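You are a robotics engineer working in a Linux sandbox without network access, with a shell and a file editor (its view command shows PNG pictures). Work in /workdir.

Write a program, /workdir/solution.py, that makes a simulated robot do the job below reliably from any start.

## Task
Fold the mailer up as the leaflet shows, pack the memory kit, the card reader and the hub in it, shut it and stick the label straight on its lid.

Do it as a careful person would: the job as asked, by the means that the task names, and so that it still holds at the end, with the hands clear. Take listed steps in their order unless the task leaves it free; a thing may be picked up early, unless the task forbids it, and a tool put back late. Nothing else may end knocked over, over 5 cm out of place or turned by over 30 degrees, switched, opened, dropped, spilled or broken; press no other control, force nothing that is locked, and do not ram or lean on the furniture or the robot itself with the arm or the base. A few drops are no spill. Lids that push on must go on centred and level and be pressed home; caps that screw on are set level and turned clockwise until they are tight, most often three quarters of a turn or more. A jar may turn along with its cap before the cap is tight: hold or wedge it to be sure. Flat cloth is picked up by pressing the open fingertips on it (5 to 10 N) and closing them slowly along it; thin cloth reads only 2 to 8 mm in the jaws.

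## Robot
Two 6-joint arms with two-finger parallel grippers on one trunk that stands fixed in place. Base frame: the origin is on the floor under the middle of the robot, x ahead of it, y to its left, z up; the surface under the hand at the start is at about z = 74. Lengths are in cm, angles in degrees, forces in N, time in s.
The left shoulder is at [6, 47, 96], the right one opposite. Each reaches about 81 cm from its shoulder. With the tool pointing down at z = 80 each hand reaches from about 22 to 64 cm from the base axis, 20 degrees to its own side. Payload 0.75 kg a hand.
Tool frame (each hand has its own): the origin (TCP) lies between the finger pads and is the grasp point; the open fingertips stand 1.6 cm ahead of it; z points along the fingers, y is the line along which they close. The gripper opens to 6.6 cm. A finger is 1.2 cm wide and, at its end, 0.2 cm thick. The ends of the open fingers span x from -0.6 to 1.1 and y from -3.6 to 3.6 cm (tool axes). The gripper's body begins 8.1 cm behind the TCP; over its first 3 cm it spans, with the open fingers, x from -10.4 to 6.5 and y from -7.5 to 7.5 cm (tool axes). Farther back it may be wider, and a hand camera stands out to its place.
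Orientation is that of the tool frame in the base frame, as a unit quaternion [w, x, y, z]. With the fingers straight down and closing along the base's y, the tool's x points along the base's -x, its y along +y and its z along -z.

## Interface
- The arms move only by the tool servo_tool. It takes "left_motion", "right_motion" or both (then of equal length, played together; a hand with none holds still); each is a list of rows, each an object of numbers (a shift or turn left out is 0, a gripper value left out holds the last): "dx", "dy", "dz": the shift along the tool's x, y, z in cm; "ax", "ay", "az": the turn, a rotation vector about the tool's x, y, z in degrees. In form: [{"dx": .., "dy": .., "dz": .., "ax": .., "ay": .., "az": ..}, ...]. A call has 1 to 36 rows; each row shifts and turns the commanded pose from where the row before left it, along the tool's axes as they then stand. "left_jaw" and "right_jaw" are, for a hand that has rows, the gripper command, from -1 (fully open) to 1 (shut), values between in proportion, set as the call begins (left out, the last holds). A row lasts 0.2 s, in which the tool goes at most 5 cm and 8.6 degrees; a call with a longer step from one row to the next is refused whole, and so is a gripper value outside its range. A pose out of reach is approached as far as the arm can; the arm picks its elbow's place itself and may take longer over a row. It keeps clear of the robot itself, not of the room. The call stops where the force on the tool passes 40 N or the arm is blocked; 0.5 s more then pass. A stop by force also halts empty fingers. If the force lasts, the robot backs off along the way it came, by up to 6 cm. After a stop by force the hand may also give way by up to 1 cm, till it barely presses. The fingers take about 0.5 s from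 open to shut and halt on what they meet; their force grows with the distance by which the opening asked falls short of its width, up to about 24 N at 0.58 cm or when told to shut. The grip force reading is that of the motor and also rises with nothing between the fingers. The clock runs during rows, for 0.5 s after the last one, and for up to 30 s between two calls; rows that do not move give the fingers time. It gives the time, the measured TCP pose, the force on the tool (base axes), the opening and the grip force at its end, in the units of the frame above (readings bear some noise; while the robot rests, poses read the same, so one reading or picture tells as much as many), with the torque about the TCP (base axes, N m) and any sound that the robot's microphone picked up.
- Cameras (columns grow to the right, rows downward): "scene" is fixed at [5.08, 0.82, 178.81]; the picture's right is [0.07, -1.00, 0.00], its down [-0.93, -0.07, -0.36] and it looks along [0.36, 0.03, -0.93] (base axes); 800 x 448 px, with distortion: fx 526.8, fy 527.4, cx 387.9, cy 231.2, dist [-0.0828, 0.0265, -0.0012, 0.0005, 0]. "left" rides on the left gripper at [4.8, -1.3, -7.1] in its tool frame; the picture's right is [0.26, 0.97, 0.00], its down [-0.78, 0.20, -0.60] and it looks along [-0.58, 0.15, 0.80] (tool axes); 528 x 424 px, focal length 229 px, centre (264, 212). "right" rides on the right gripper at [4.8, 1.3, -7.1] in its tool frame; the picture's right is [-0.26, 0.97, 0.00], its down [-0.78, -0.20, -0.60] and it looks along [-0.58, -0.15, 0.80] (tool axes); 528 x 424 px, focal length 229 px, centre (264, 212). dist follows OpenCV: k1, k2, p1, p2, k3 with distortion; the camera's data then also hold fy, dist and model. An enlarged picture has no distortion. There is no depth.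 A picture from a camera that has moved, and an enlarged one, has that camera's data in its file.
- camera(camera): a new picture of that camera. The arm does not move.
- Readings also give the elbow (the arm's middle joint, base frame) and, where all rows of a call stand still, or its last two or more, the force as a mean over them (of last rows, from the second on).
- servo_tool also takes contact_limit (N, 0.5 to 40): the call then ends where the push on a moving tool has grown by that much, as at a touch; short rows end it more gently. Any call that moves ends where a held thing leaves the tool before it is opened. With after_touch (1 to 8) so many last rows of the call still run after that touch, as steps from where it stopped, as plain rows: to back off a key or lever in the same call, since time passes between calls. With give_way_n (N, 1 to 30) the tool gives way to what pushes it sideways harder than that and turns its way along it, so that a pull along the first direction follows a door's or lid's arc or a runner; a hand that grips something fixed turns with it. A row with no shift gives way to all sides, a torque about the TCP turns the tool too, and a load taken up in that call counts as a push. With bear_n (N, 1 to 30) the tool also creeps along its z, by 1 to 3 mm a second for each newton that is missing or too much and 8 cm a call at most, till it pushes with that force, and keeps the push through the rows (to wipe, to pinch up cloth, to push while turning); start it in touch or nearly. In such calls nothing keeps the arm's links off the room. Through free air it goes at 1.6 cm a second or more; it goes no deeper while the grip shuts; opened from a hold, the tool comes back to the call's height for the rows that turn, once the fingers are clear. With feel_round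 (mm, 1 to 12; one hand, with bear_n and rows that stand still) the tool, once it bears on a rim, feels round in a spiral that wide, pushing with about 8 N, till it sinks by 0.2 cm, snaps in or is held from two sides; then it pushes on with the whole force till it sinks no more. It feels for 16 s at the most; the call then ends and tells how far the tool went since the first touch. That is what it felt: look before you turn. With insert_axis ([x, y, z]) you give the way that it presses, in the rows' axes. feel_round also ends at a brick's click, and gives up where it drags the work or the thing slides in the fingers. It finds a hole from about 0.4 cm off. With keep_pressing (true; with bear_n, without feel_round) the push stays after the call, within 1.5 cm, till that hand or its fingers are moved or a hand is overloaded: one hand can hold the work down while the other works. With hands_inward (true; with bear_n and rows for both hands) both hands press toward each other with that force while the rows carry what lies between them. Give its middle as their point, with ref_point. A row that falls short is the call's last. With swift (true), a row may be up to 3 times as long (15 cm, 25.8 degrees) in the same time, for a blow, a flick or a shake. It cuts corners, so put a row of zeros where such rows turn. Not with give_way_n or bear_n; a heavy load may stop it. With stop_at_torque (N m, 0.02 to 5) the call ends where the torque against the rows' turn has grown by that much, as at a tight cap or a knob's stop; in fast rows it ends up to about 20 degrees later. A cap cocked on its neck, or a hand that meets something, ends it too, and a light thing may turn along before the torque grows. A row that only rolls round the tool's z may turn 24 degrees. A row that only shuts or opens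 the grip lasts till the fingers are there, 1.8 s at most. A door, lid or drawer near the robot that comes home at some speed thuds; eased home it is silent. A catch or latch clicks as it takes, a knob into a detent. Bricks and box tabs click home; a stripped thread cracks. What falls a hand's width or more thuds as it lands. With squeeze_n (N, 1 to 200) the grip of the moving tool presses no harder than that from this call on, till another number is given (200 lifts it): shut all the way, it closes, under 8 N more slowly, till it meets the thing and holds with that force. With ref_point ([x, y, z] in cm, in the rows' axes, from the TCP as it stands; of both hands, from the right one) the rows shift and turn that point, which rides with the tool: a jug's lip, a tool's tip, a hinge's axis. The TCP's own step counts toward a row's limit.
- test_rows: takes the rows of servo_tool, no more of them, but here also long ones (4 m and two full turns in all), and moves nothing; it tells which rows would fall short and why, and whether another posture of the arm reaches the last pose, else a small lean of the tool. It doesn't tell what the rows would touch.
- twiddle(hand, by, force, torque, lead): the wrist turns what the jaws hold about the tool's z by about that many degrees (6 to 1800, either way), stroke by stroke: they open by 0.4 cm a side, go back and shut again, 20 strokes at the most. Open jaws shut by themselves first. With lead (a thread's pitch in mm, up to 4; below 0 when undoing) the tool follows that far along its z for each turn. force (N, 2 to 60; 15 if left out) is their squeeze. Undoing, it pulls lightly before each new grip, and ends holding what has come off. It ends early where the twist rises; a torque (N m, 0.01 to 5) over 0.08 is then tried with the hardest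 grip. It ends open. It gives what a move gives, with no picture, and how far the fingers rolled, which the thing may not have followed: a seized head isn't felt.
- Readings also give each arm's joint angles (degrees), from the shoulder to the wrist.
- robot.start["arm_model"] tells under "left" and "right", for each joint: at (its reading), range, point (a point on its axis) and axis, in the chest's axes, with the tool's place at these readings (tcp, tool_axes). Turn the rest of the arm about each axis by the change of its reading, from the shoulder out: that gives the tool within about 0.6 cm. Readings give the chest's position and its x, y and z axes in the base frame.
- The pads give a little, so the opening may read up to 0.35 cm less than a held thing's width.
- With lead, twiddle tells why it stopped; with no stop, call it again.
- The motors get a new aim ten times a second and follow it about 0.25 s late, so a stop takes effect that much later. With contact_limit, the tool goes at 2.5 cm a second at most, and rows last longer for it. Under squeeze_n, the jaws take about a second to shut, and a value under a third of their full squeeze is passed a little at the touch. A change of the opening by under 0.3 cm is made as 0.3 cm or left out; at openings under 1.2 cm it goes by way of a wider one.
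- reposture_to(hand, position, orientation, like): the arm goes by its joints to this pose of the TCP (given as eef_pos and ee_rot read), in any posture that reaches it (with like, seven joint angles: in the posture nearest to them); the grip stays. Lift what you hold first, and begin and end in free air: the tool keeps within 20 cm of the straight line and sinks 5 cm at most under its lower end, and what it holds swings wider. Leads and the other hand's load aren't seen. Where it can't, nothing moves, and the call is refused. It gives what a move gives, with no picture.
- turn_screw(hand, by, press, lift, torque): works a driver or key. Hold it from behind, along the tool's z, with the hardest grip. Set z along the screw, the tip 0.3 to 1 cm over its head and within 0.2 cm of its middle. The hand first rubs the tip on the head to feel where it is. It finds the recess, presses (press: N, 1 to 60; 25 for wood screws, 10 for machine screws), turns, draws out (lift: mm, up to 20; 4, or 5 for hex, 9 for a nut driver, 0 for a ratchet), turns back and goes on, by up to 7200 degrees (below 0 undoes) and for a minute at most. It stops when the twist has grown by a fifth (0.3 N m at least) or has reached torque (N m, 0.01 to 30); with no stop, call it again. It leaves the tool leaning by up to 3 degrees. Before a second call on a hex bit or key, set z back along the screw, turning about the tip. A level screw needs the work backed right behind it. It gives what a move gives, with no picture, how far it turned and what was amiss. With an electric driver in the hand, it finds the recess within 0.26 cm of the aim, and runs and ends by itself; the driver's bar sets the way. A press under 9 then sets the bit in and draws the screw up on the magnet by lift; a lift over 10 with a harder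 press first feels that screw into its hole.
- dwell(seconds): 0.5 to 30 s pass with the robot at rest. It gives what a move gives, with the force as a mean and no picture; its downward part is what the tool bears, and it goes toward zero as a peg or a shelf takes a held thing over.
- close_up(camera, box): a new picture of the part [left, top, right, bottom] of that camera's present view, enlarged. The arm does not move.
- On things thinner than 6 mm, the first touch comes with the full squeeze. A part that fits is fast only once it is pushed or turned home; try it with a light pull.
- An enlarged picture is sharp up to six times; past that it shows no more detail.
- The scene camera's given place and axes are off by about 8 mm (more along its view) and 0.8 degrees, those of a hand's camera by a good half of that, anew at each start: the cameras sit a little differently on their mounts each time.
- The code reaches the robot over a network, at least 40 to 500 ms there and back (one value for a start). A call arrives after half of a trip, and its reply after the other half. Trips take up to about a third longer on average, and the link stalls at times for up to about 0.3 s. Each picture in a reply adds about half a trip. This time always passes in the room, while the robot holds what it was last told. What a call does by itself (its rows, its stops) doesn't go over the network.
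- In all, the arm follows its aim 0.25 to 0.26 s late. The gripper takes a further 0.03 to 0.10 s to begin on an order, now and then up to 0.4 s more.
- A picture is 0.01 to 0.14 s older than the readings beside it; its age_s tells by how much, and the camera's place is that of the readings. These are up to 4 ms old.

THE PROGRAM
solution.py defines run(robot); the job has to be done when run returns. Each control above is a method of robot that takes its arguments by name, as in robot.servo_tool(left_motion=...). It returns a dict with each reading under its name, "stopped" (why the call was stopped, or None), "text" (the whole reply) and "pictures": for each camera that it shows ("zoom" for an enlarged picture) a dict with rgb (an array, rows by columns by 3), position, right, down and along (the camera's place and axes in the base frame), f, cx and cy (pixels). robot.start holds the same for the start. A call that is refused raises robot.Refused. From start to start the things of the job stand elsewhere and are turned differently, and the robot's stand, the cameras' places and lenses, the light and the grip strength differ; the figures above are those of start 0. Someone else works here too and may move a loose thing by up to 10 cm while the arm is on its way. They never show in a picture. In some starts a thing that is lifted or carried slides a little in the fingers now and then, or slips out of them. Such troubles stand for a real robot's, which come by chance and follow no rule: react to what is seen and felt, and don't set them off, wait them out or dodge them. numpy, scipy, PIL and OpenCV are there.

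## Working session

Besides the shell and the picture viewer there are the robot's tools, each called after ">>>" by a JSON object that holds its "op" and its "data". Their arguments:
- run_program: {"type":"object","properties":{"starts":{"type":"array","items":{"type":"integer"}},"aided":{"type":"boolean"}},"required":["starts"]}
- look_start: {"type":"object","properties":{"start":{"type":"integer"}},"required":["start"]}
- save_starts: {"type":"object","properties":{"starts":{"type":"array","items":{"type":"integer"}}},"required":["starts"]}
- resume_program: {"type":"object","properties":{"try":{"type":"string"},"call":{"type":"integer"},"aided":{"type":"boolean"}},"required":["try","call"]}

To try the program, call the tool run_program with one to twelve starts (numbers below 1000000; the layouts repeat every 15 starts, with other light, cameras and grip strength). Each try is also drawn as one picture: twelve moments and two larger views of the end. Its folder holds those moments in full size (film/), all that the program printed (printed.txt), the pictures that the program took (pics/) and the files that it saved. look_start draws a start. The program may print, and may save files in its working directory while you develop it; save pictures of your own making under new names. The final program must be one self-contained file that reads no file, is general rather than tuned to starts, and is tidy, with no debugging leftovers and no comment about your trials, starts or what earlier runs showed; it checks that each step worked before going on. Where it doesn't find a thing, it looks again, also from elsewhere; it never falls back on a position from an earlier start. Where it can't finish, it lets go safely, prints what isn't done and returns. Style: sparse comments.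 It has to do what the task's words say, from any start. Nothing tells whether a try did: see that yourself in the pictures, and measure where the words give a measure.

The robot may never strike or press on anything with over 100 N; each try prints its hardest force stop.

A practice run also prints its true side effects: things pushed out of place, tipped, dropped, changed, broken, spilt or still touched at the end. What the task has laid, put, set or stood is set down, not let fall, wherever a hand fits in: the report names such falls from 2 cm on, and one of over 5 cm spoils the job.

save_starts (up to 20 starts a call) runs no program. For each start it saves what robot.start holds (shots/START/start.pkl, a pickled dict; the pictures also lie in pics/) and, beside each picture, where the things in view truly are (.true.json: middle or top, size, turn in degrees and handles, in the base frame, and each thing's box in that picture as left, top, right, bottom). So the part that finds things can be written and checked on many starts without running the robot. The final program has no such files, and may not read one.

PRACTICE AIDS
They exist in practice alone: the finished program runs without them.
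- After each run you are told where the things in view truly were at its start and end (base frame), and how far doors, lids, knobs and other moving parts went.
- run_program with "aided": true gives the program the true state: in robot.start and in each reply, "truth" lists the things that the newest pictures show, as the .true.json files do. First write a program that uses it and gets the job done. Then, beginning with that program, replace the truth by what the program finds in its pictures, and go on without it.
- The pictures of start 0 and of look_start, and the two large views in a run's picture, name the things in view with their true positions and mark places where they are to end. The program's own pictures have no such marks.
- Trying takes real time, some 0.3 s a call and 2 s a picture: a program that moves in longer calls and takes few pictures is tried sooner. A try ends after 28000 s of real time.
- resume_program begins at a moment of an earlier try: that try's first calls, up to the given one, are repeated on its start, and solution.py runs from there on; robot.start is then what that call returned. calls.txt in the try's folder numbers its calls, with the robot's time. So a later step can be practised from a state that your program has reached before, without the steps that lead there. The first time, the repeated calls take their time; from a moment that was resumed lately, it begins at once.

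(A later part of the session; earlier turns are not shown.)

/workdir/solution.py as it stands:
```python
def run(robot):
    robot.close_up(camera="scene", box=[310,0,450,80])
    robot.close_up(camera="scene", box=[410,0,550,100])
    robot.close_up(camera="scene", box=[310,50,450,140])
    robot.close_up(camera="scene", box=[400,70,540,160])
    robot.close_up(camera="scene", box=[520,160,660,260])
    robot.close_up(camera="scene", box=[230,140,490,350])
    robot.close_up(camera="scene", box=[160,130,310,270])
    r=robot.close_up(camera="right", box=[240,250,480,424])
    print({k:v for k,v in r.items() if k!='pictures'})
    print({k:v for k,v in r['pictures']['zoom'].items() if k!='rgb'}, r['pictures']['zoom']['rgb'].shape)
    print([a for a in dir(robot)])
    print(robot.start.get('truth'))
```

View /tmp/all0.png

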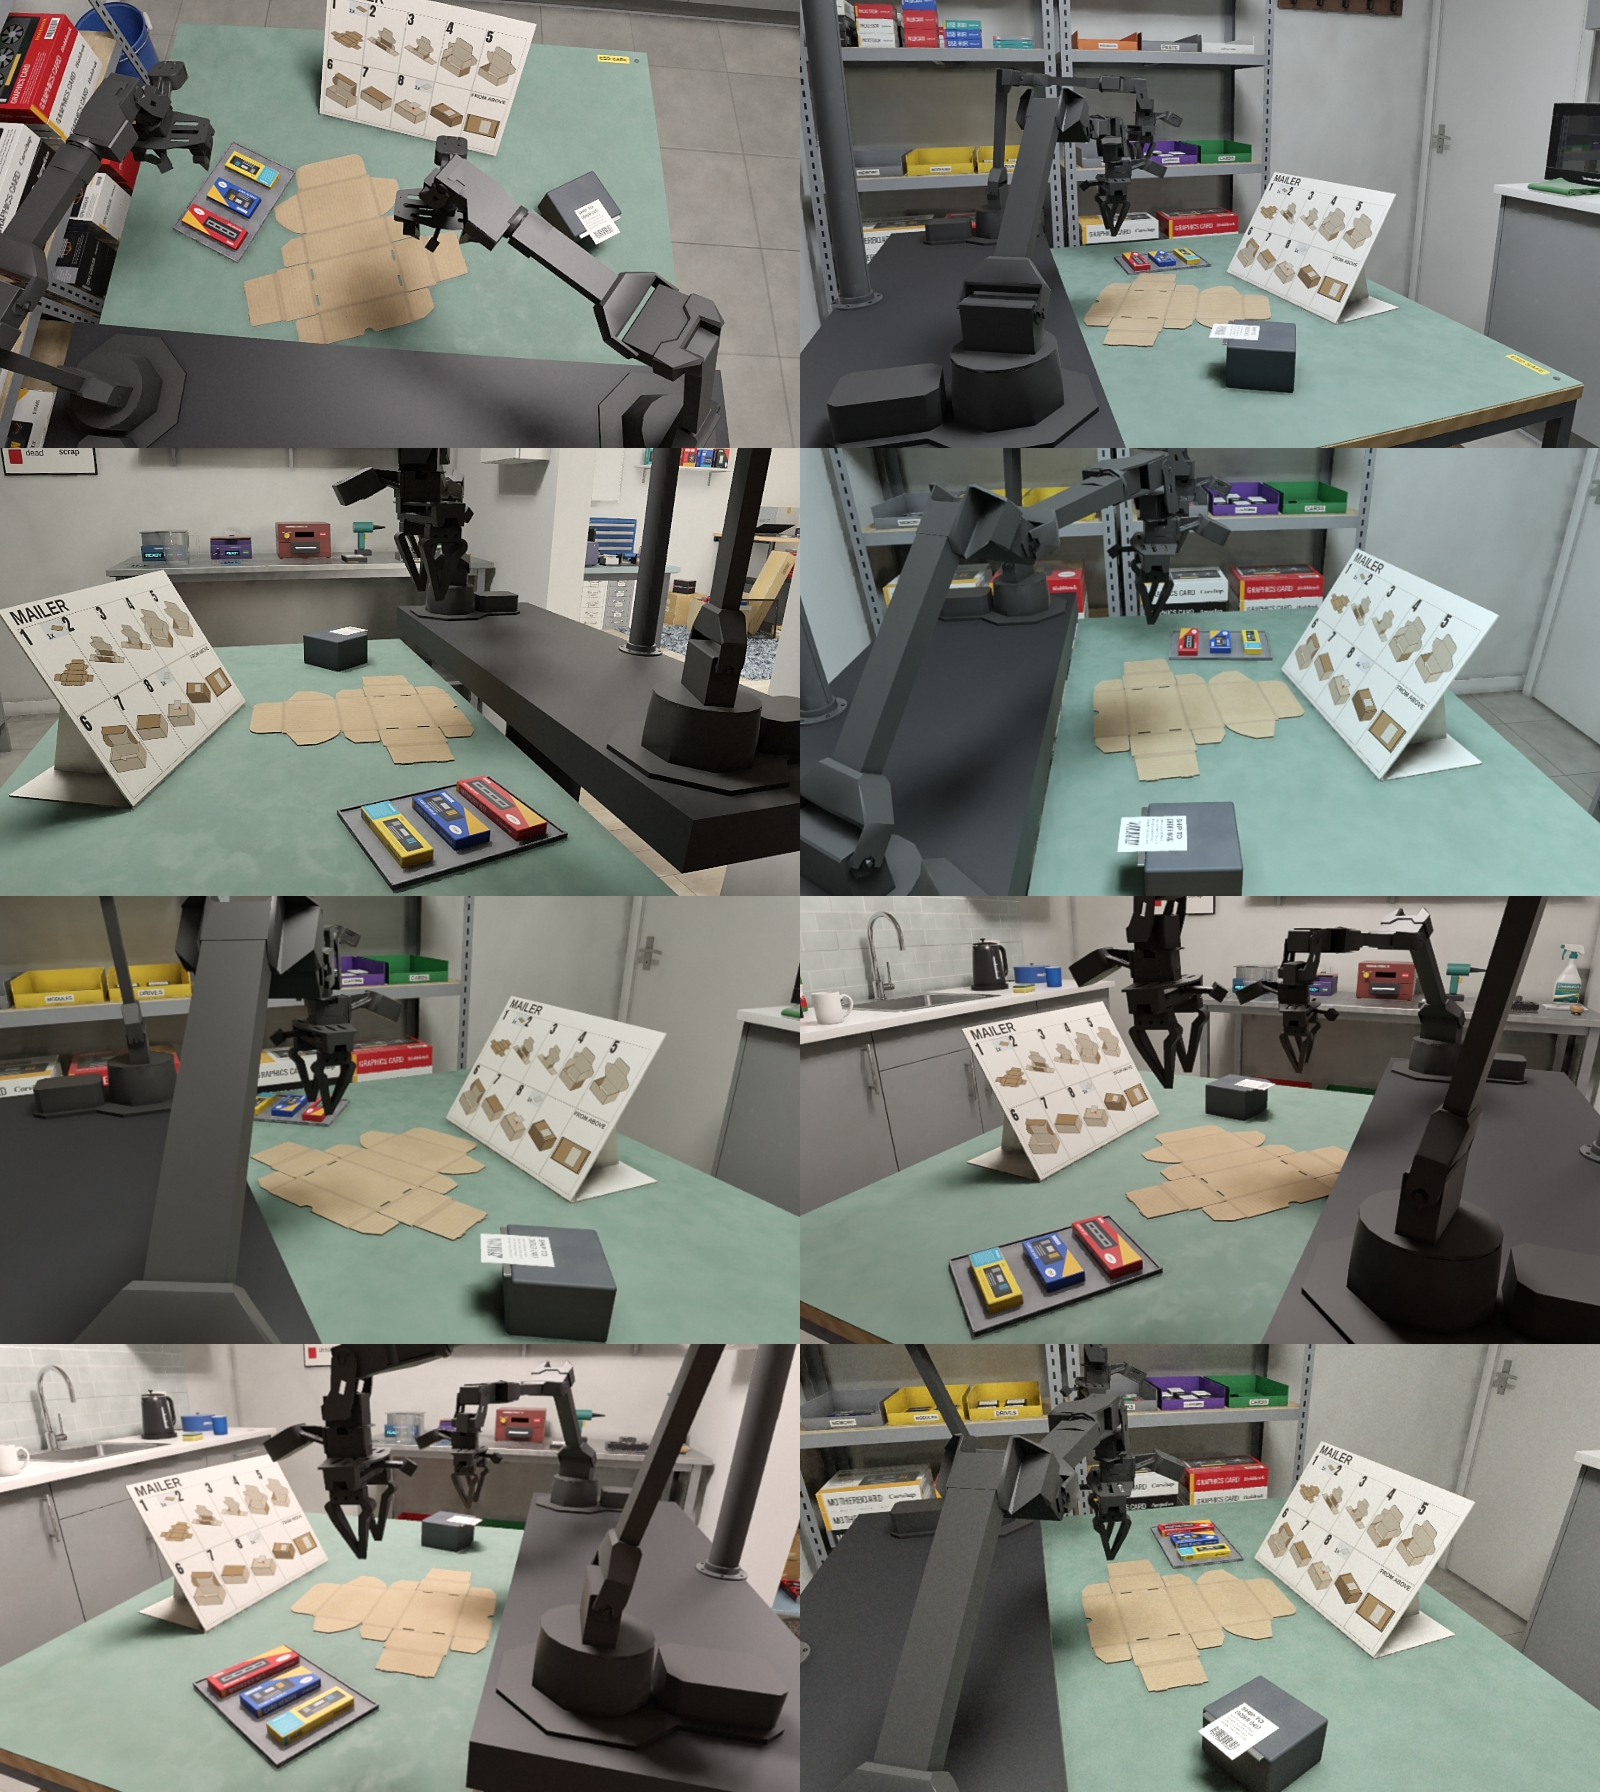

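View /tmp/all1.png

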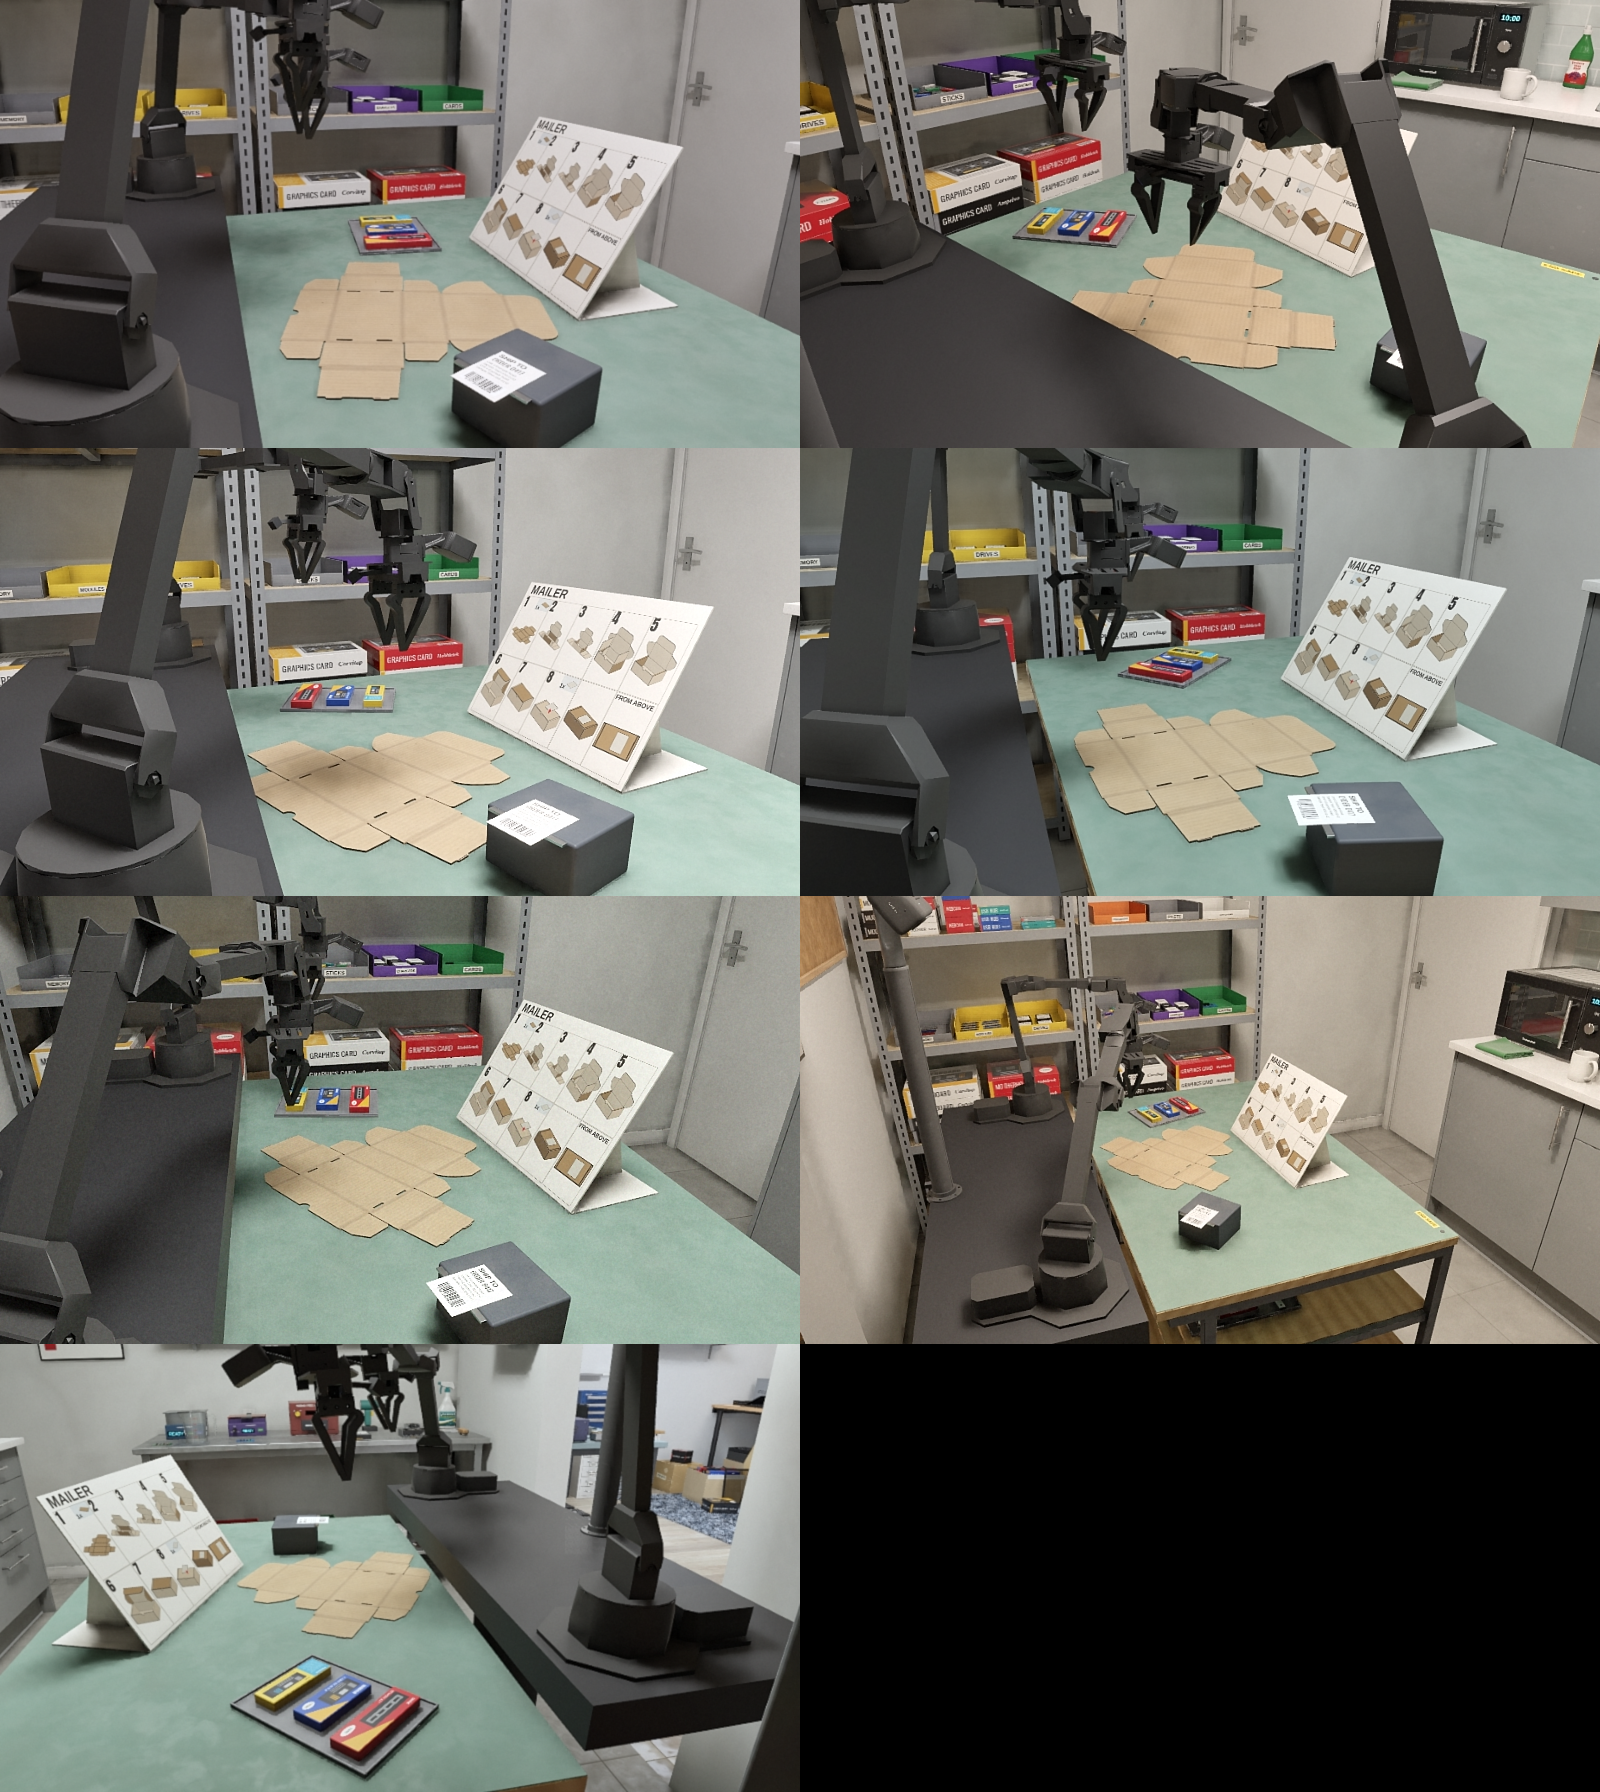

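```bash
cd /workdir; ls runs/003_start0 runs/003_start0/*/; cat runs/003_start0/printed.txt | cut -c1-1500; cat runs/003_start0/calls.txt; python3 -c "
from PIL import Image
import glob
fs=sorted(glob.glob('runs/003_start0/pics/*zoom*.png'))
for f in fs: print(f,Image.open(f).size)
"
```

```text
runs/003_start0:
calls.txt
film
film.png
pics
printed.txt
solution.py

runs/003_start0/film/:
00_0s.png
01_0s.png
02_0s.png
03_0s.png
04_0s.png
05_0s.png
06_1s.png
07_1s.png
08_1s.png
09_1s.png
10_1s.png
11_1s.png

runs/003_start0/pics/:
000_left.json
000_left.png
000_right.json
000_right.png
000_scene.json
000_scene.png
001_zoom.json
001_zoom.png
002_zoom.json
002_zoom.png
003_zoom.json
003_zoom.png
004_zoom.json
004_zoom.png
005_zoom.json
005_zoom.png
006_zoom.json
006_zoom.png
007_zoom.json
007_zoom.png
008_zoom.json
008_zoom.png
{'stopped': None, 'text': '2.20 times; it has an f, cx and cy of its own', '2.20 times; it has an f, cx and cy of its own': '', 'truth': [{'name': 'mailer', 'centre': [33.1, 8.8, 74.1], 'size': [18.6, 10.8, 0.3], 'yaw': -71.0, 'tilt': 0, 'foot_top_z': [74.0, 74.3]}, {'name': 'memory kit', 'centre': [41.6, 40.1, 75.2], 'size': [14.0, 4.6, 1.6], 'yaw': 67.0, 'tilt': 0, 'foot_top_z': [74.4, 76.0]}, {'name': 'mailer inside', 'top': [33.4, 8.9, 74.3], 'size': [14.2, 8.1], 'yaw': -71.0}, {'name': 'card reader', 'centre': [48.6, 37.1, 75.2], 'size': [11.0, 5.0, 1.6], 'yaw': 67.0, 'tilt': 0, 'foot_top_z': [74.4, 76.0]}, {'name': 'hub', 'centre': [55.6, 34.1, 75.2], 'size': [12.0, 4.0, 1.6], 'yaw': 67.0, 'tilt': 0, 'foot_top_z': [74.4, 76.0]}, {'name': 'label', 'centre': [46.4, -39.5, 81.5], 'size': [6.0, 8.0, 0.0], 'yaw': -59.0, 'tilt': 0, 'foot_top_z': [81.4, 81.6]}, {'name': 'mailer right wall top', 'centre': [38.2, -6.5, 74.1], 'moves': 'turns', 'axis': [-0.95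, -0.32, 0.0], 'pivot': [38.1, -6.2, 74.1], 'now': 0.0, 'shut_open': [90.0, 0.0]}, {'name': 'mailer right outer wall', 'centre': [37.1, -3.1, 74.1], 'moves': 'turns', 'axis': [-0.95, -0.32, 0.0], 'pivot': [36.0, 0.0, 74.1], 'now': -0.0, 'shut_open': [90.0, 0.0]}, {'name': 'mailer right inner wall', 'centre': [39.4, -9.9, 74.1], 'handles': [[40.1, -12.2, 74.1]], 'moves': 'turns', 'axis': [-0.95, -0.32, 0.0], 'pivot': [38.3, -6.8, 74.1], 'now': 0.0, 'shut_open': [90.0, 0.0]}, {'name': 'mailer right front ear', 'centre': [28.6, 
{'position': array([ 29.93,  -4.67, 105.74]), 'right': array([ 0.249 ,  0.9683, -0.0212]), 'down': array([ 0.785, -0.189,  0.59 ]), 'along': array([ 0.5672, -0.1635, -0.8072]), 'f': 502.9, 'cx': 52.8, 'cy': -42.4, 'age_s': 0.042} (424, 528, 3)
['Refused', '__class__', '__delattr__', '__dict__', '__dir__', '__doc__', '__eq__', '__firstlineno__', '__format__', '__ge__', '__getattr__', '__getattribute__', '__getstate__', '__gt__', '__hash__', '__init__', '__init_subclass__', '__le__', '__lt__', '__module__', '__ne__', '__new__', '__reduce__', '__reduce_ex__', '__repr__', '__setattr__', '__sizeof__', '__static_attributes__', '__str__', '__subclasshook__', '__weakref__', '_answer', '_n', 'start']
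[{'name': 'mailer', 'centre': [33.1, 8.8, 74.1], 'size': [18.6, 10.8, 0.3], 'yaw': -71.0, 'tilt': 0, 'foot_top_z': [74.0, 74.3]}, {'name': 'memory kit', 'centre': [41.6, 40.1, 75.2], 'size': [14.0, 4.6, 1.6], 'yaw': 67.0, 'tilt': 0, 'foot_top_z': [74.4, 76.0]}, {'name': 'mailer inside', 'top': [33.4, 8.9, 74.3], 'size': [14.2, 8.1], 'yaw': -71.0}, {'name': 'card reader', 'centre': [48.6, 37.1, 75.2], 'size': [11.0, 5.0, 1.6], 'yaw': 67.0, 'tilt': 0, 'foot_top_z': [74.4, 76.0]}, {'name': 'hub', 'centre': [55.6, 34.1, 75.2], 'size': [12.0, 4.0, 1.6], 'yaw': 67.0, 'tilt': 0, 'foot_top_z': [74.4, 76.0]}, {'name': 'label', 'centre': [46.4, -39.5, 81.5], 'size': [6.0, 8.0, 0.0], 'yaw': -59.0, 'tilt': 0, 'foot_top_z': [81.4, 81.6]}, {'name': 'mailer right wall top', 'centre': [38.2, -6.5, 74.1], 'moves': 'turns', 'axis': [-0.95, -0.32, 0.0], 'pivot': [38.1, -6.2, 74.1], 'now': 0.0, 'shut_open': [90.0, 0.0]}, {'name': 'mailer right outer wall', 'centre': [37.1, -3.1, 74.1], 'moves': 'turns', 'axis': [-0.95, -0.32, 0.0], 'pivot': [36.0, 0.0, 74.1], 'now': -0.0, 'shut_open': [90.0, 0.0]}, {'name': 'mailer right inner wall', 'centre': [39.4, -9.9, 74.1], 'handles': [[40.1, -12.2, 74.1]], 'moves': 'turns', 'axis': [-0.95, -0.32, 0.0], 'pivot': [38.3, -6.8, 74.1], 'now': 0.0, 'shut_open': [90.0, 0.0]}, {'name': 'mailer right front ear', 'centre': [28.6, -4.7, 74.1], 'handles': [[29.6, -6.3, 74.1]], 'moves': 'turns', 'axis': [-0.95, -0.32, 0.0], 'pivot': [27.7, -2.5, 74.1], 'now': -0.0, 's
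1 0.1 s close_up
2 0.2 s close_up
3 0.3 s close_up
4 0.5 s close_up
5 0.6 s close_up
6 0.7 s close_up
7 0.8 s close_up
8 1.0 s close_up
runs/003_start0/pics/001_zoom.png (800, 448)
runs/003_start0/pics/002_zoom.png (800, 448)
runs/003_start0/pics/003_zoom.png (800, 448)
runs/003_start0/pics/004_zoom.png (800, 448)
runs/003_start0/pics/005_zoom.png (800, 448)
runs/003_start0/pics/006_zoom.png (800, 448)
runs/003_start0/pics/007_zoom.png (800, 448)
runs/003_start0/pics/008_zoom.png (528, 424)
```

```bash
cd /workdir; python3 -c "
from PIL import Image
W=Image.new('RGB',(1600,896))
for i in range(4): W.paste(Image.open(f'runs/003_start0/pics/00{i+1}_zoom.png'),((i%2)*800,(i//2)*448))
W.save('/tmp/a.png')
W=Image.new('RGB',(1600,896))
for i in range(4): W.paste(Image.open(f'runs/003_start0/pics/00{i+5}_zoom.png'),((i%2)*800,(i//2)*448))
W.save('/tmp/b.png')
"
```

```text
(no output)
```

View /tmp/a.png

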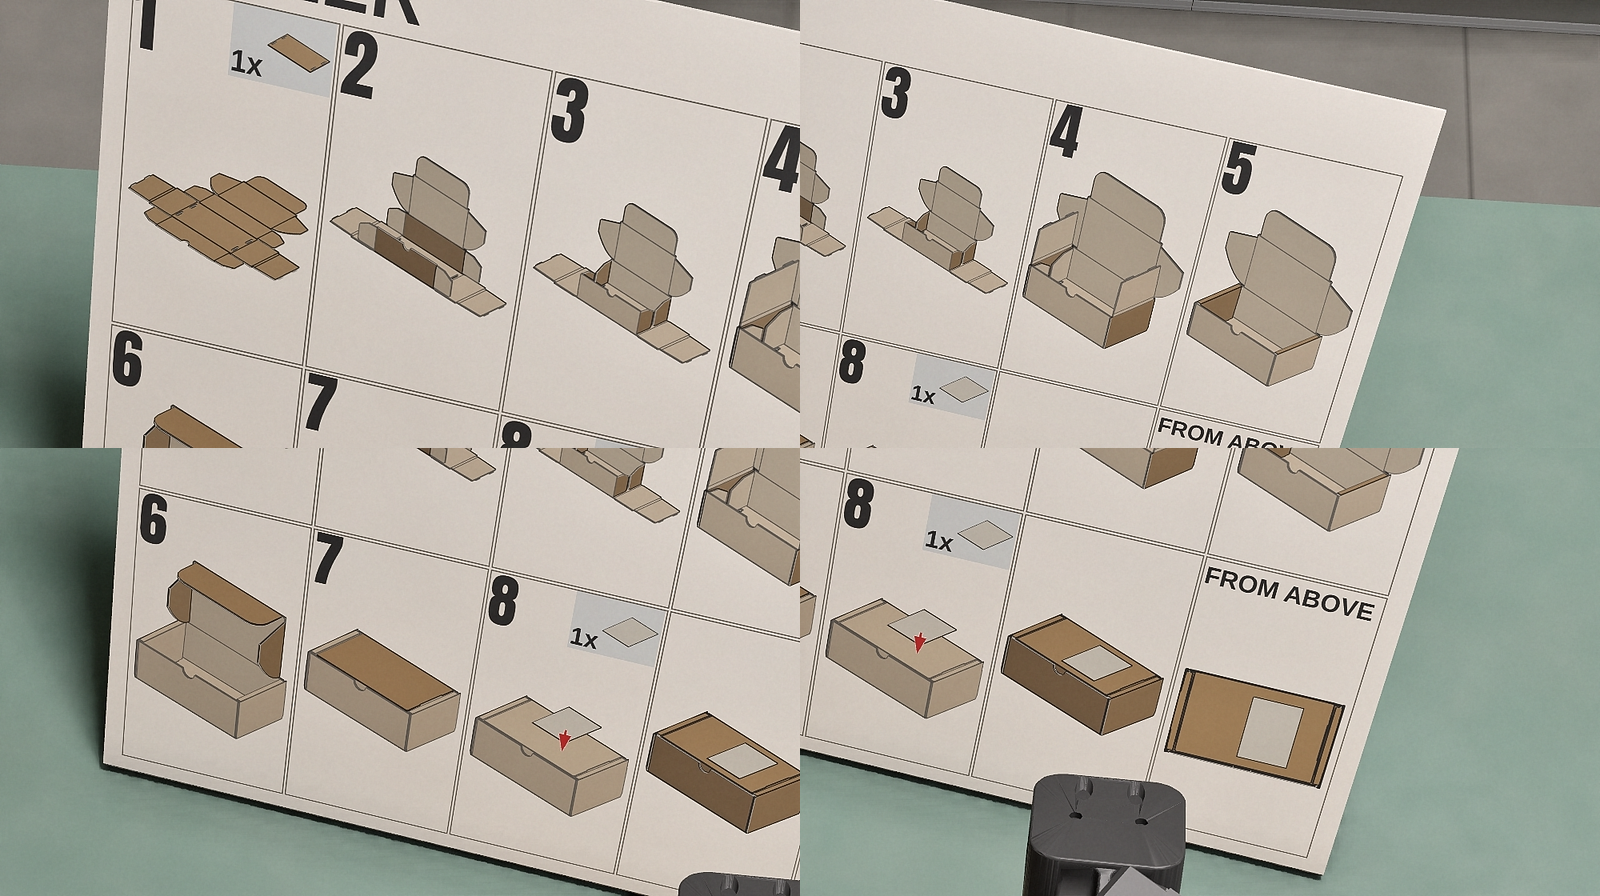

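View /tmp/b.png

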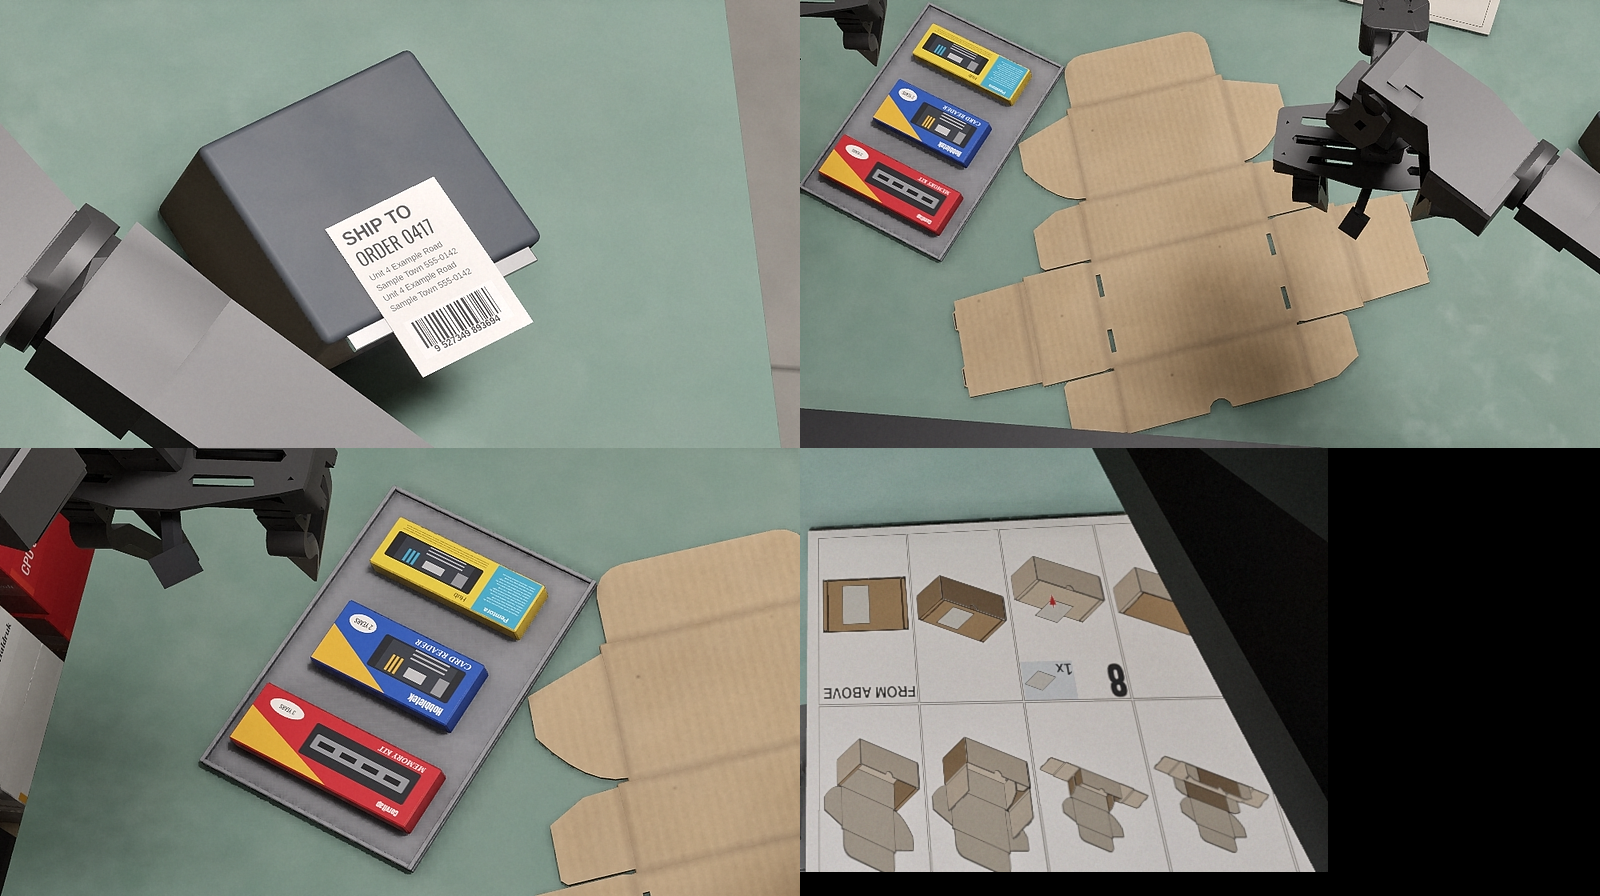

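```bash
cd /workdir; pip list 2>/dev/null | head -40; mkdir -p dev
cat > dev/base.py <<'E'
import numpy as np, cv2, pickle
from scipy.spatial.transform import Rotation as Rot
np.set_printoptions(precision=2, suppress=True, linewidth=160)
def qR(q): return Rot.from_quat([q[1],q[2],q[3],q[0]]).as_matrix()
def rv(R): return np.degrees(Rot.from_matrix(R).as_rotvec())
def Rv(v): return Rot.from_rotvec(np.radians(np.asarray(v,float))).as_matrix()
def Rz(a): return Rv([0,0,a])
DOWN=np.diag([-1.,1,-1])
E
cat > dev/e1.py <<'E'
def run(robot):
    r=robot.start
    def show(tag,r):
        print(tag,r['time'],np.array(r['right_eef_pos']),rv(qR(r['right_ee_rot'])@DOWN.T),r['right_force'],r['stopped'],list(r.get('pictures',{})))
    show('s',r)
    for i in range(3):
        r=robot.servo_tool(right_motion=[{}]*2); show('zero',r)
    print(r['text']); print(r.keys())
    for d in ['dx','dy','dz']:
        for s in [1,-1]:
            r=robot.servo_tool(right_motion=[{d:2*s}]*3); show(d+str(s),r)
            r=robot.dwell(seconds=0.5); show('  dw',r)
    for i in range(6):
        r=robot.servo_tool(right_motion=[{'dx':0.2}]); show('small',r)
    for i in range(6):
        r=robot.servo_tool(right_motion=[{'dx':-0.2}]); show('small',r)
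    for i in range(4):
        r=robot.servo_tool(right_motion=[{'dz':0.2}]); show('smallz',r)
    for i in range(4):
        r=robot.servo_tool(right_motion=[{'dz':-0.2}]); show('smallz',r)
    r=robot.servo_tool(right_motion=[{}]*2,right_jaw=1); show('jaw',r)
    r=robot.camera(camera='right')
    r=robot.test_rows(right_motion=[{'dx':-50}]); print(r['text'])
    r=robot.servo_tool(right_motion=[{'dz':4}]*5); show('down',r)
    r=robot.servo_tool(right_motion=[{'dz':0.25}]*20,contact_limit=5); show('touch',r); print(r['text'])
    r=robot.camera(camera='right')
    r=robot.servo_tool(right_motion=[{}]*2); show('zero',r)
    for i in range(8):
        r=robot.servo_tool(right_motion=[{'dz':0.3}]); show('press',r)
    r=robot.camera(camera='right')
    r=robot.servo_tool(right_motion=[{'dz':-2}]*5); show('up',r)
E
cat dev/base.py dev/e1.py > solution.py
```

```text
(no output)
```

>>> {"op": "run_program", "data": {"starts": [0]}}

```text
start 0: the program ran to its end; ended at 49 s after 52 calls; force stops 0; side effects: none; picture: runs/004_start0/film.png
truly, at the start (base frame, cm): mailer middle [33.1, 8.8, 74.1], turned -71.0 degrees; memory kit middle [41.6, 40.1, 75.2], turned 67.0 degrees; mailer inside top [33.4, 8.9, 74.3], turned -71.0 degrees; card reader middle [48.6, 37.1, 75.2], turned 67.0 degrees; hub middle [55.6, 34.1, 75.2], turned 67.0 degrees; label middle [46.4, -39.5, 81.5], turned -59.0 degrees; mailer right wall top middle [38.2, -6.5, 74.1], turned to 0.0 degrees (shut 90.0, open 0.0); mailer right outer wall middle [37.1, -3.1, 74.1], turned to -0.0 degrees (shut 90.0, open 0.0); mailer right inner wall middle [39.4, -9.9, 74.1], turned to 0.0 degrees (shut 90.0, open 0.0); mailer right front ear middle [28.6, -4.7,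 74.1], turned to -0.0 degrees (shut 90.0, open 0.0); mailer right back ear middle [44.8, 0.8, 74.1], turned to 0.0 degrees (shut 90.0, open 0.0); order tray middle [48.6, 37.1, 74.4], turned 67.0 degrees; mailer front wall middle [24.9, 6.1, 74.1], turned to 0.0 degrees (shut 90.0, open 0.0); mailer left lid wing middle [45.9, 24.3, 74.1], turned to 0.0 degrees (shut 90.0, open 0.0); mailer back wall middle [41.3, 11.6, 74.1], turned to -0.0 degrees (shut 90.0, open 0.0); mailer left back ear middle [37.5, 22.3, 74.1], turned to 0.0 degrees (shut 90.0, open 0.0)
truly, at the end (base frame, cm): mailer middle [33.2, 8.9, 74.2], turned -71.0 degrees; memory kit middle [41.6, 40.1, 75.2], turned 67.0 degrees; mailer inside top [33.5, 9.1, 74.3], turned -71.0 degrees; card reader middle [48.6, 37.2, 75.2], turned 67.0 degrees; hub middle [55.6, 34.2, 75.2], turned 67.0 degrees; label middle [46.4, -39.5, 81.5], turned -59.0 degrees; mailer right wall top middle [38.3, -6.4, 74.2], turned to 0.6 degrees (shut 90.0, open 0.0); mailer right outer wall middle [37.2, -3.0, 74.2], turned to -0.0 degrees (shut 90.0, open 0.0); mailer right inner wall middle [39.4, -9.8, 74.2], turned to -0.0 degrees (shut 90.0, open 0.0); mailer right front ear middle [28.7, -4.6, 74.2], turned to 0.0 degrees (shut 90.0, open 0.0); mailer right back ear middle [44.8, 0.8, 74.2], turned to 0.0 degrees (shut 90.0, open 0.0); mailer front wall middle [25.0, 6.2, 74.2], turned to 0.0 degrees (shut 90.0, open 0.0); mailer back wall middle [41.4, 11.7, 74.2], turned to -0.0 degrees (shut 90.0, open 0.0); mailer right lid wing middle [52.8, 4.3, 74.2], turned to 0.0 degrees (shut 90.0, open 0.0); mailer lid middle [49.4, 14.4, 74.2], turned to 0.0 degrees (shut 90.0, open 0.0); mailer left front ear middle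 [21.5, 17.0, 74.2], turned to 0.0 degrees (shut 90.0, open 0.0)
truly, parts that move: mailer right wall top turns from 90 (shut) to 0 (open) degrees: 0 at the start, 0 to 0.6 on the way, 0.6 at the end; mailer right outer wall turns from 90 (shut) to 0 (open) degrees: -0 at the start, -0.1 to -0 on the way, -0 at the end; mailer right inner wall turns from 90 (shut) to 0 (open) degrees: 0 at the start, 0 to 0 on the way, -0 at the end; mailer right front ear turns from 90 (shut) to 0 (open) degrees: -0 at the start, -0 to -0 on the way, 0 at the end; mailer right back ear turns from 90 (shut) to 0 (open) degrees: 0 at the start, 0 to 0 on the way, 0 at the end; mailer front wall turns from 90 (shut) to 0 (open) degrees: 0 at the start, 0 to 0 on the way, 0 at the end; mailer left lid wing turns from 90 (shut) to 0 (open) degrees: 0 at the start, 0 to 0 on the way, 0 at the end; mailer back wall turns from 90 (shut) to 0 (open) degrees: -0 at the start, -0.1 to -0 on the way, -0 at the end
3  0.57  0.46] [-3.4, -4.4, -1.3] None []
smallz 30.7 [34.41 -5.91 98.27] [-1.15  0.69  0.46] [-2.9, -2.7, -1.3] None []
smallz 31.6 [34.37 -5.96 98.39] [-1.38  0.8   0.46] [-6.2, -7.8, -1.9] None []
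smallz 32.4 [34.4  -5.93 98.77] [-1.15  0.69  0.46] [-8.0, -11.4, -3.5] None []
jaw 33.8 [34.36 -5.92 98.79] [-1.26  0.92  0.46] [-6.7, -8.5, -3.0] None []
right hand would fall short: row 1 (row 1: the arm is stretched; short by 41.1 cm and 0.0 degrees; no clear posture reaches the last pose from here)
down 35.6 [34.47 -5.98 79.24] [-0.57  0.46  0.57] [0.8, 1.6, 3.2] None []
touch 39.4 [34.47 -6.01 75.76] [-0.69  0.46  0.46] [2.4, 3.5, 0.8] stopped in row 16 (right hand): the force on the tool changed by as much as was asked; the commanded pose now lies on the row's line, as far along as the tool got []
time: 39.4
left_eef_pos: [43.39, 37.3, 101.99]
left_ee_rot: [-0.011, 0.001, 1.0, 0.002]
left_force: [0.1, -0.5, 0.0]
left_ft_torque: [-0.01, -0.07, 0.01]
left_grip_width: 6.59
left_grasp_force: 0.1
left_joint angles: [14.5, 6.4, 0.0, 89.7, 0.1, 85.2, 14.4]
left_elbow: [15.01, 44.71, 125.2]
right_eef_pos: [34.47, -6.01, 75.76]
right_ee_rot: [-0.004, -0.004, 1.0, -0.006]
right_force: [2.4, 3.5, 0.8]
right_ft_torque: [0.03, 0.06, 0.02]
right_grip_width: 0.0
right_grasp_force: 19.0
right_joint angles: [55.2, 45.4, 0.0, 79.3, 0.1, 56.2, 54.6]
right_elbow: [20.6, -26.01, 112.82]
right joints allow a turn about the tool's z of: [120.0, -230.0]
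chest position: [-0.02, 0.0, 96.01]
chest axes: [[1.0, 0.0, 0.0001], [0.0, 1.0, 0.0], [-0.0001, 0.0, 1.0]]
stopped in row 16 (right hand): the force on the tool changed by as much as was asked; the commanded pose now lies on the row's line, as far along as the tool got
zero 40.5 [34.47 -6.01 75.76] [-0.69  0.46  0.46] [4.6, 7.5, 0.4] None []
press 41.3 [34.45 -6.05 75.77] [-0.69  0.46  0.46] [-3.1, -3.6, 2.5] None []
press 42.1 [34.41 -6.08 75.76] [-0.8   0.57  0.57] [-2.8, -3.7, 4.1] None []
press 42.9 [34.43 -6.06 75.76] [-0.8   0.57  0.57] [-2.5, -3.0, 8.1] None []
press 43.7 [34.45 -6.05 75.75] [-0.69  0.46  0.46] [-5.1, -5.9, 12.0] None []
press 44.5 [34.46 -6.04 75.74] [-0.69  0.46  0.46] [-6.2, -8.9, 16.9] None []
press 45.2 [34.48 -6.03 75.73] [-0.69  0.46  0.46] [-7.5, -10.4, 19.8] None []
press 46.0 [34.55 -5.96 75.73] [-0.46  0.46  0.57] [-9.3, -12.2, 23.0] None []
press 47.0 [34.58 -5.92 75.72] [-0.46  0.34  0.46] [-8.3, -10.7, 27.2] None []
up 48.9 [34.21 -6.41 82.22] [-2.29  1.6   0.57] [-1.0, -0.7, -4.1] None []
```

```bash
cd /workdir; cat runs/004*/printed.txt; ls runs/004*/pics
```

```text
s 0.0 [34.66 -5.96 98.63] [-1.15  0.8   0.46] [1.0, 1.3, 0.4] None ['scene', 'right', 'left']
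zero 1.0 [34.67 -5.99 98.62] [-1.15  0.69  0.46] [-0.1, -1.2, 0.1] None []
zero 1.9 [34.67 -5.99 98.62] [-1.15  0.69  0.46] [-0.2, 0.4, -0.3] None []
zero 2.9 [34.67 -5.99 98.62] [-1.15  0.69  0.46] [0.1, -0.3, 0.1] None []
time: 2.9
left_eef_pos: [43.36, 37.31, 102.0]
left_ee_rot: [-0.011, 0.001, 1.0, 0.003]
left_force: [-2.7, 0.1, -0.7]
left_mean force: [-2.91, 0.62, -1.13]
left_ft_torque: [0.04, -0.09, 0.03]
left_grip_width: 6.59
left_grasp_force: 0.1
left_joint angles: [14.5, 6.3, 0.0, 89.8, 0.0, 85.1, 14.4]
left_elbow: [14.87, 44.69, 125.2]
right_eef_pos: [34.67, -5.99, 98.62]
right_ee_rot: [-0.006, -0.004, 1.0, -0.01]
right_force: [0.1, -0.3, 0.1]
right_mean force: [-0.4, -0.55, -0.4]
right_ft_torque: [0.06, 0.02, -0.02]
right_grip_width: 6.59
right_grasp_force: 0.0
right_joint angles: [55.1, 30.9, 0.0, 59.2, 0.0, 91.2, 54.6]
right_elbow: [17.8, -30.2, 118.72]
right joints allow a turn about the tool's z of: [120.0, -230.0]
chest position: [-0.01, 0.0, 96.01]
chest axes: [[1.0, 0.0, 0.0], [0.0, 1.0, 0.0], [0.0, 0.0, 1.0]]
dict_keys(['stopped', 'text', 'time', 'left_eef_pos', 'left_ee_rot', 'left_force', 'left_mean force', 'left_ft_torque', 'left_grip_width', 'left_grasp_force', 'left_joint angles', 'left_elbow', 'right_eef_pos', 'right_ee_rot', 'right_force', 'right_mean force', 'right_ft_torque', 'right_grip_width', 'right_grasp_force', 'right_joint angles', 'right_elbow', "right joints allow a turn about the tool's z of", 'chest position', 'chest axes', 'pictures'])
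dx1 4.1 [28.83 -6.02 98.23] [-1.83  0.92  0.57] [6.8, 11.4, 0.4] None []
  dw 5.2 [28.79 -6.07 98.21] [-1.83  0.92  0.46] [6.7, 10.1, 2.4] None []
dx-1 6.4 [34.32 -6.01 98.74] [-1.15  0.69  0.34] [-7.5, -10.4, -3.2] None []
  dw 7.5 [34.35 -5.98 98.76] [-1.15  0.69  0.34] [-6.6, -9.9, -3.4] None []
dy1 8.7 [34.63 -0.27 98.57] [-1.26  0.69  0.57] [-8.3, -14.4, -4.0] None []
  dw 9.7 [34.67 -0.19 98.59] [-1.26  0.69  0.57] [-9.2, -14.3, -5.1] None []
dy-1 10.9 [34.63 -5.79 97.87] [-1.83  1.15  0.34] [8.0, 12.8, 2.6] None []
  dw 12.0 [34.58 -5.84 97.8 ] [-1.83  1.15  0.34] [8.2, 12.0, 1.8] None []
dz1 13.2 [34.51 -6.04 92.8 ] [-1.15  0.69  0.46] [4.2, 5.3, 2.6] None []
  dw 14.3 [34.51 -6.05 92.75] [-1.15  0.57  0.46] [2.6, 5.3, 2.1] None []
dz-1 15.4 [34.43 -6.13 97.24] [-2.41  1.49  0.34] [0.5, 0.3, -4.3] None []
  dw 16.5 [34.44 -6.11 97.35] [-2.29  1.49  0.46] [0.7, -0.3, -4.9] None []
small 17.3 [34.44 -6.14 97.52] [-2.18  1.37  0.46] [2.4, 3.5, -3.1] None []
small 18.1 [34.42 -6.16 97.55] [-2.29  1.49  0.46] [1.2, 1.7, -3.8] None []
small 18.9 [34.39 -6.15 97.83] [-2.06  1.15  0.34] [6.7, 8.1, 0.9] None []
small 19.6 [34.22 -6.05 97.96] [-1.83  1.15  0.34] [8.9, 11.6, 1.9] None []
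small 20.5 [34.01 -6.03 97.98] [-1.83  1.15  0.34] [8.2, 11.1, 1.5] None []
small 21.3 [33.76 -5.99 98.01] [-1.83  1.15  0.46] [8.3, 11.9, 2.4] None []
small 22.1 [33.75 -5.99 98.02] [-1.83  1.15  0.46] [4.6, 5.2, -1.0] None []
small 22.9 [33.73 -6.02 98.04] [-1.95  1.15  0.46] [-2.0, -4.3, -3.5] None []
small 23.7 [33.79 -5.97 98.23] [-1.72  1.03  0.46] [-3.8, -5.3, -2.9] None []
small 24.4 [33.92 -5.91 98.44] [-1.49  0.92  0.46] [-6.1, -7.7, -3.5] None []
small 25.2 [34.07 -5.88 98.77] [-1.26  0.69  0.57] [-7.3, -10.1, -3.2] None []
small 26.0 [34.36 -5.95 98.81] [-1.26  0.69  0.57] [-8.2, -10.5, -3.8] None []
smallz 26.8 [34.37 -5.91 98.68] [-1.26  0.69  0.57] [-6.2, -8.4, -1.9] None []
smallz 27.6 [34.47 -5.77 98.66] [-0.8   0.34  0.46] [2.3, 3.5, 2.7] None []
smallz 28.4 [34.48 -5.79 98.45] [-0.8   0.34  0.46] [2.4, 4.0, 3.1] None []
smallz 29.2 [34.47 -5.78 98.29] [-0.92  0.34  0.46] [-0.1, 1.1, 1.0] None []
smallz 29.9 [34.43 -5.83 98.27] [-1.03  0.57  0.46] [-3.4, -4.4, -1.3] None []
smallz 30.7 [34.41 -5.91 98.27] [-1.15  0.69  0.46] [-2.9, -2.7, -1.3] None []
smallz 31.6 [34.37 -5.96 98.39] [-1.38  0.8   0.46] [-6.2, -7.8, -1.9] None []
smallz 32.4 [34.4  -5.93 98.77] [-1.15  0.69  0.46] [-8.0, -11.4, -3.5] None []
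jaw 33.8 [34.36 -5.92 98.79] [-1.26  0.92  0.46] [-6.7, -8.5, -3.0] None []
right hand would fall short: row 1 (row 1: the arm is stretched; short by 41.1 cm and 0.0 degrees; no clear posture reaches the last pose from here)
down 35.6 [34.47 -5.98 79.24] [-0.57  0.46  0.57] [0.8, 1.6, 3.2] None []
touch 39.4 [34.47 -6.01 75.76] [-0.69  0.46  0.46] [2.4, 3.5, 0.8] stopped in row 16 (right hand): the force on the tool changed by as much as was asked; the commanded pose now lies on the row's line, as far along as the tool got []
time: 39.4
left_eef_pos: [43.39, 37.3, 101.99]
left_ee_rot: [-0.011, 0.001, 1.0, 0.002]
left_force: [0.1, -0.5, 0.0]
left_ft_torque: [-0.01, -0.07, 0.01]
left_grip_width: 6.59
left_grasp_force: 0.1
left_joint angles: [14.5, 6.4, 0.0, 89.7, 0.1, 85.2, 14.4]
left_elbow: [15.01, 44.71, 125.2]
right_eef_pos: [34.47, -6.01, 75.76]
right_ee_rot: [-0.004, -0.004, 1.0, -0.006]
right_force: [2.4, 3.5, 0.8]
right_ft_torque: [0.03, 0.06, 0.02]
right_grip_width: 0.0
right_grasp_force: 19.0
right_joint angles: [55.2, 45.4, 0.0, 79.3, 0.1, 56.2, 54.6]
right_elbow: [20.6, -26.01, 112.82]
right joints allow a turn about the tool's z of: [120.0, -230.0]
chest position: [-0.02, 0.0, 96.01]
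chest axes: [[1.0, 0.0, 0.0001], [0.0, 1.0, 0.0], [-0.0001, 0.0, 1.0]]
stopped in row 16 (right hand): the force on the tool changed by as much as was asked; the commanded pose now lies on the row's line, as far along as the tool got
zero 40.5 [34.47 -6.01 75.76] [-0.69  0.46  0.46] [4.6, 7.5, 0.4] None []
press 41.3 [34.45 -6.05 75.77] [-0.69  0.46  0.46] [-3.1, -3.6, 2.5] None []
press 42.1 [34.41 -6.08 75.76] [-0.8   0.57  0.57] [-2.8, -3.7, 4.1] None []
press 42.9 [34.43 -6.06 75.76] [-0.8   0.57  0.57] [-2.5, -3.0, 8.1] None []
press 43.7 [34.45 -6.05 75.75] [-0.69  0.46  0.46] [-5.1, -5.9, 12.0] None []
press 44.5 [34.46 -6.04 75.74] [-0.69  0.46  0.46] [-6.2, -8.9, 16.9] None []
press 45.2 [34.48 -6.03 75.73] [-0.69  0.46  0.46] [-7.5, -10.4, 19.8] None []
press 46.0 [34.55 -5.96 75.73] [-0.46  0.46  0.57] [-9.3, -12.2, 23.0] None []
press 47.0 [34.58 -5.92 75.72] [-0.46  0.34  0.46] [-8.3, -10.7, 27.2] None []
up 48.9 [34.21 -6.41 82.22] [-2.29  1.6   0.57] [-1.0, -0.7, -4.1] None []
000_left.json
000_left.png
000_right.json
000_right.png
000_scene.json
000_scene.png
043_right.json
043_right.png
048_right.json
048_right.png
059_right.json
059_right.png
```

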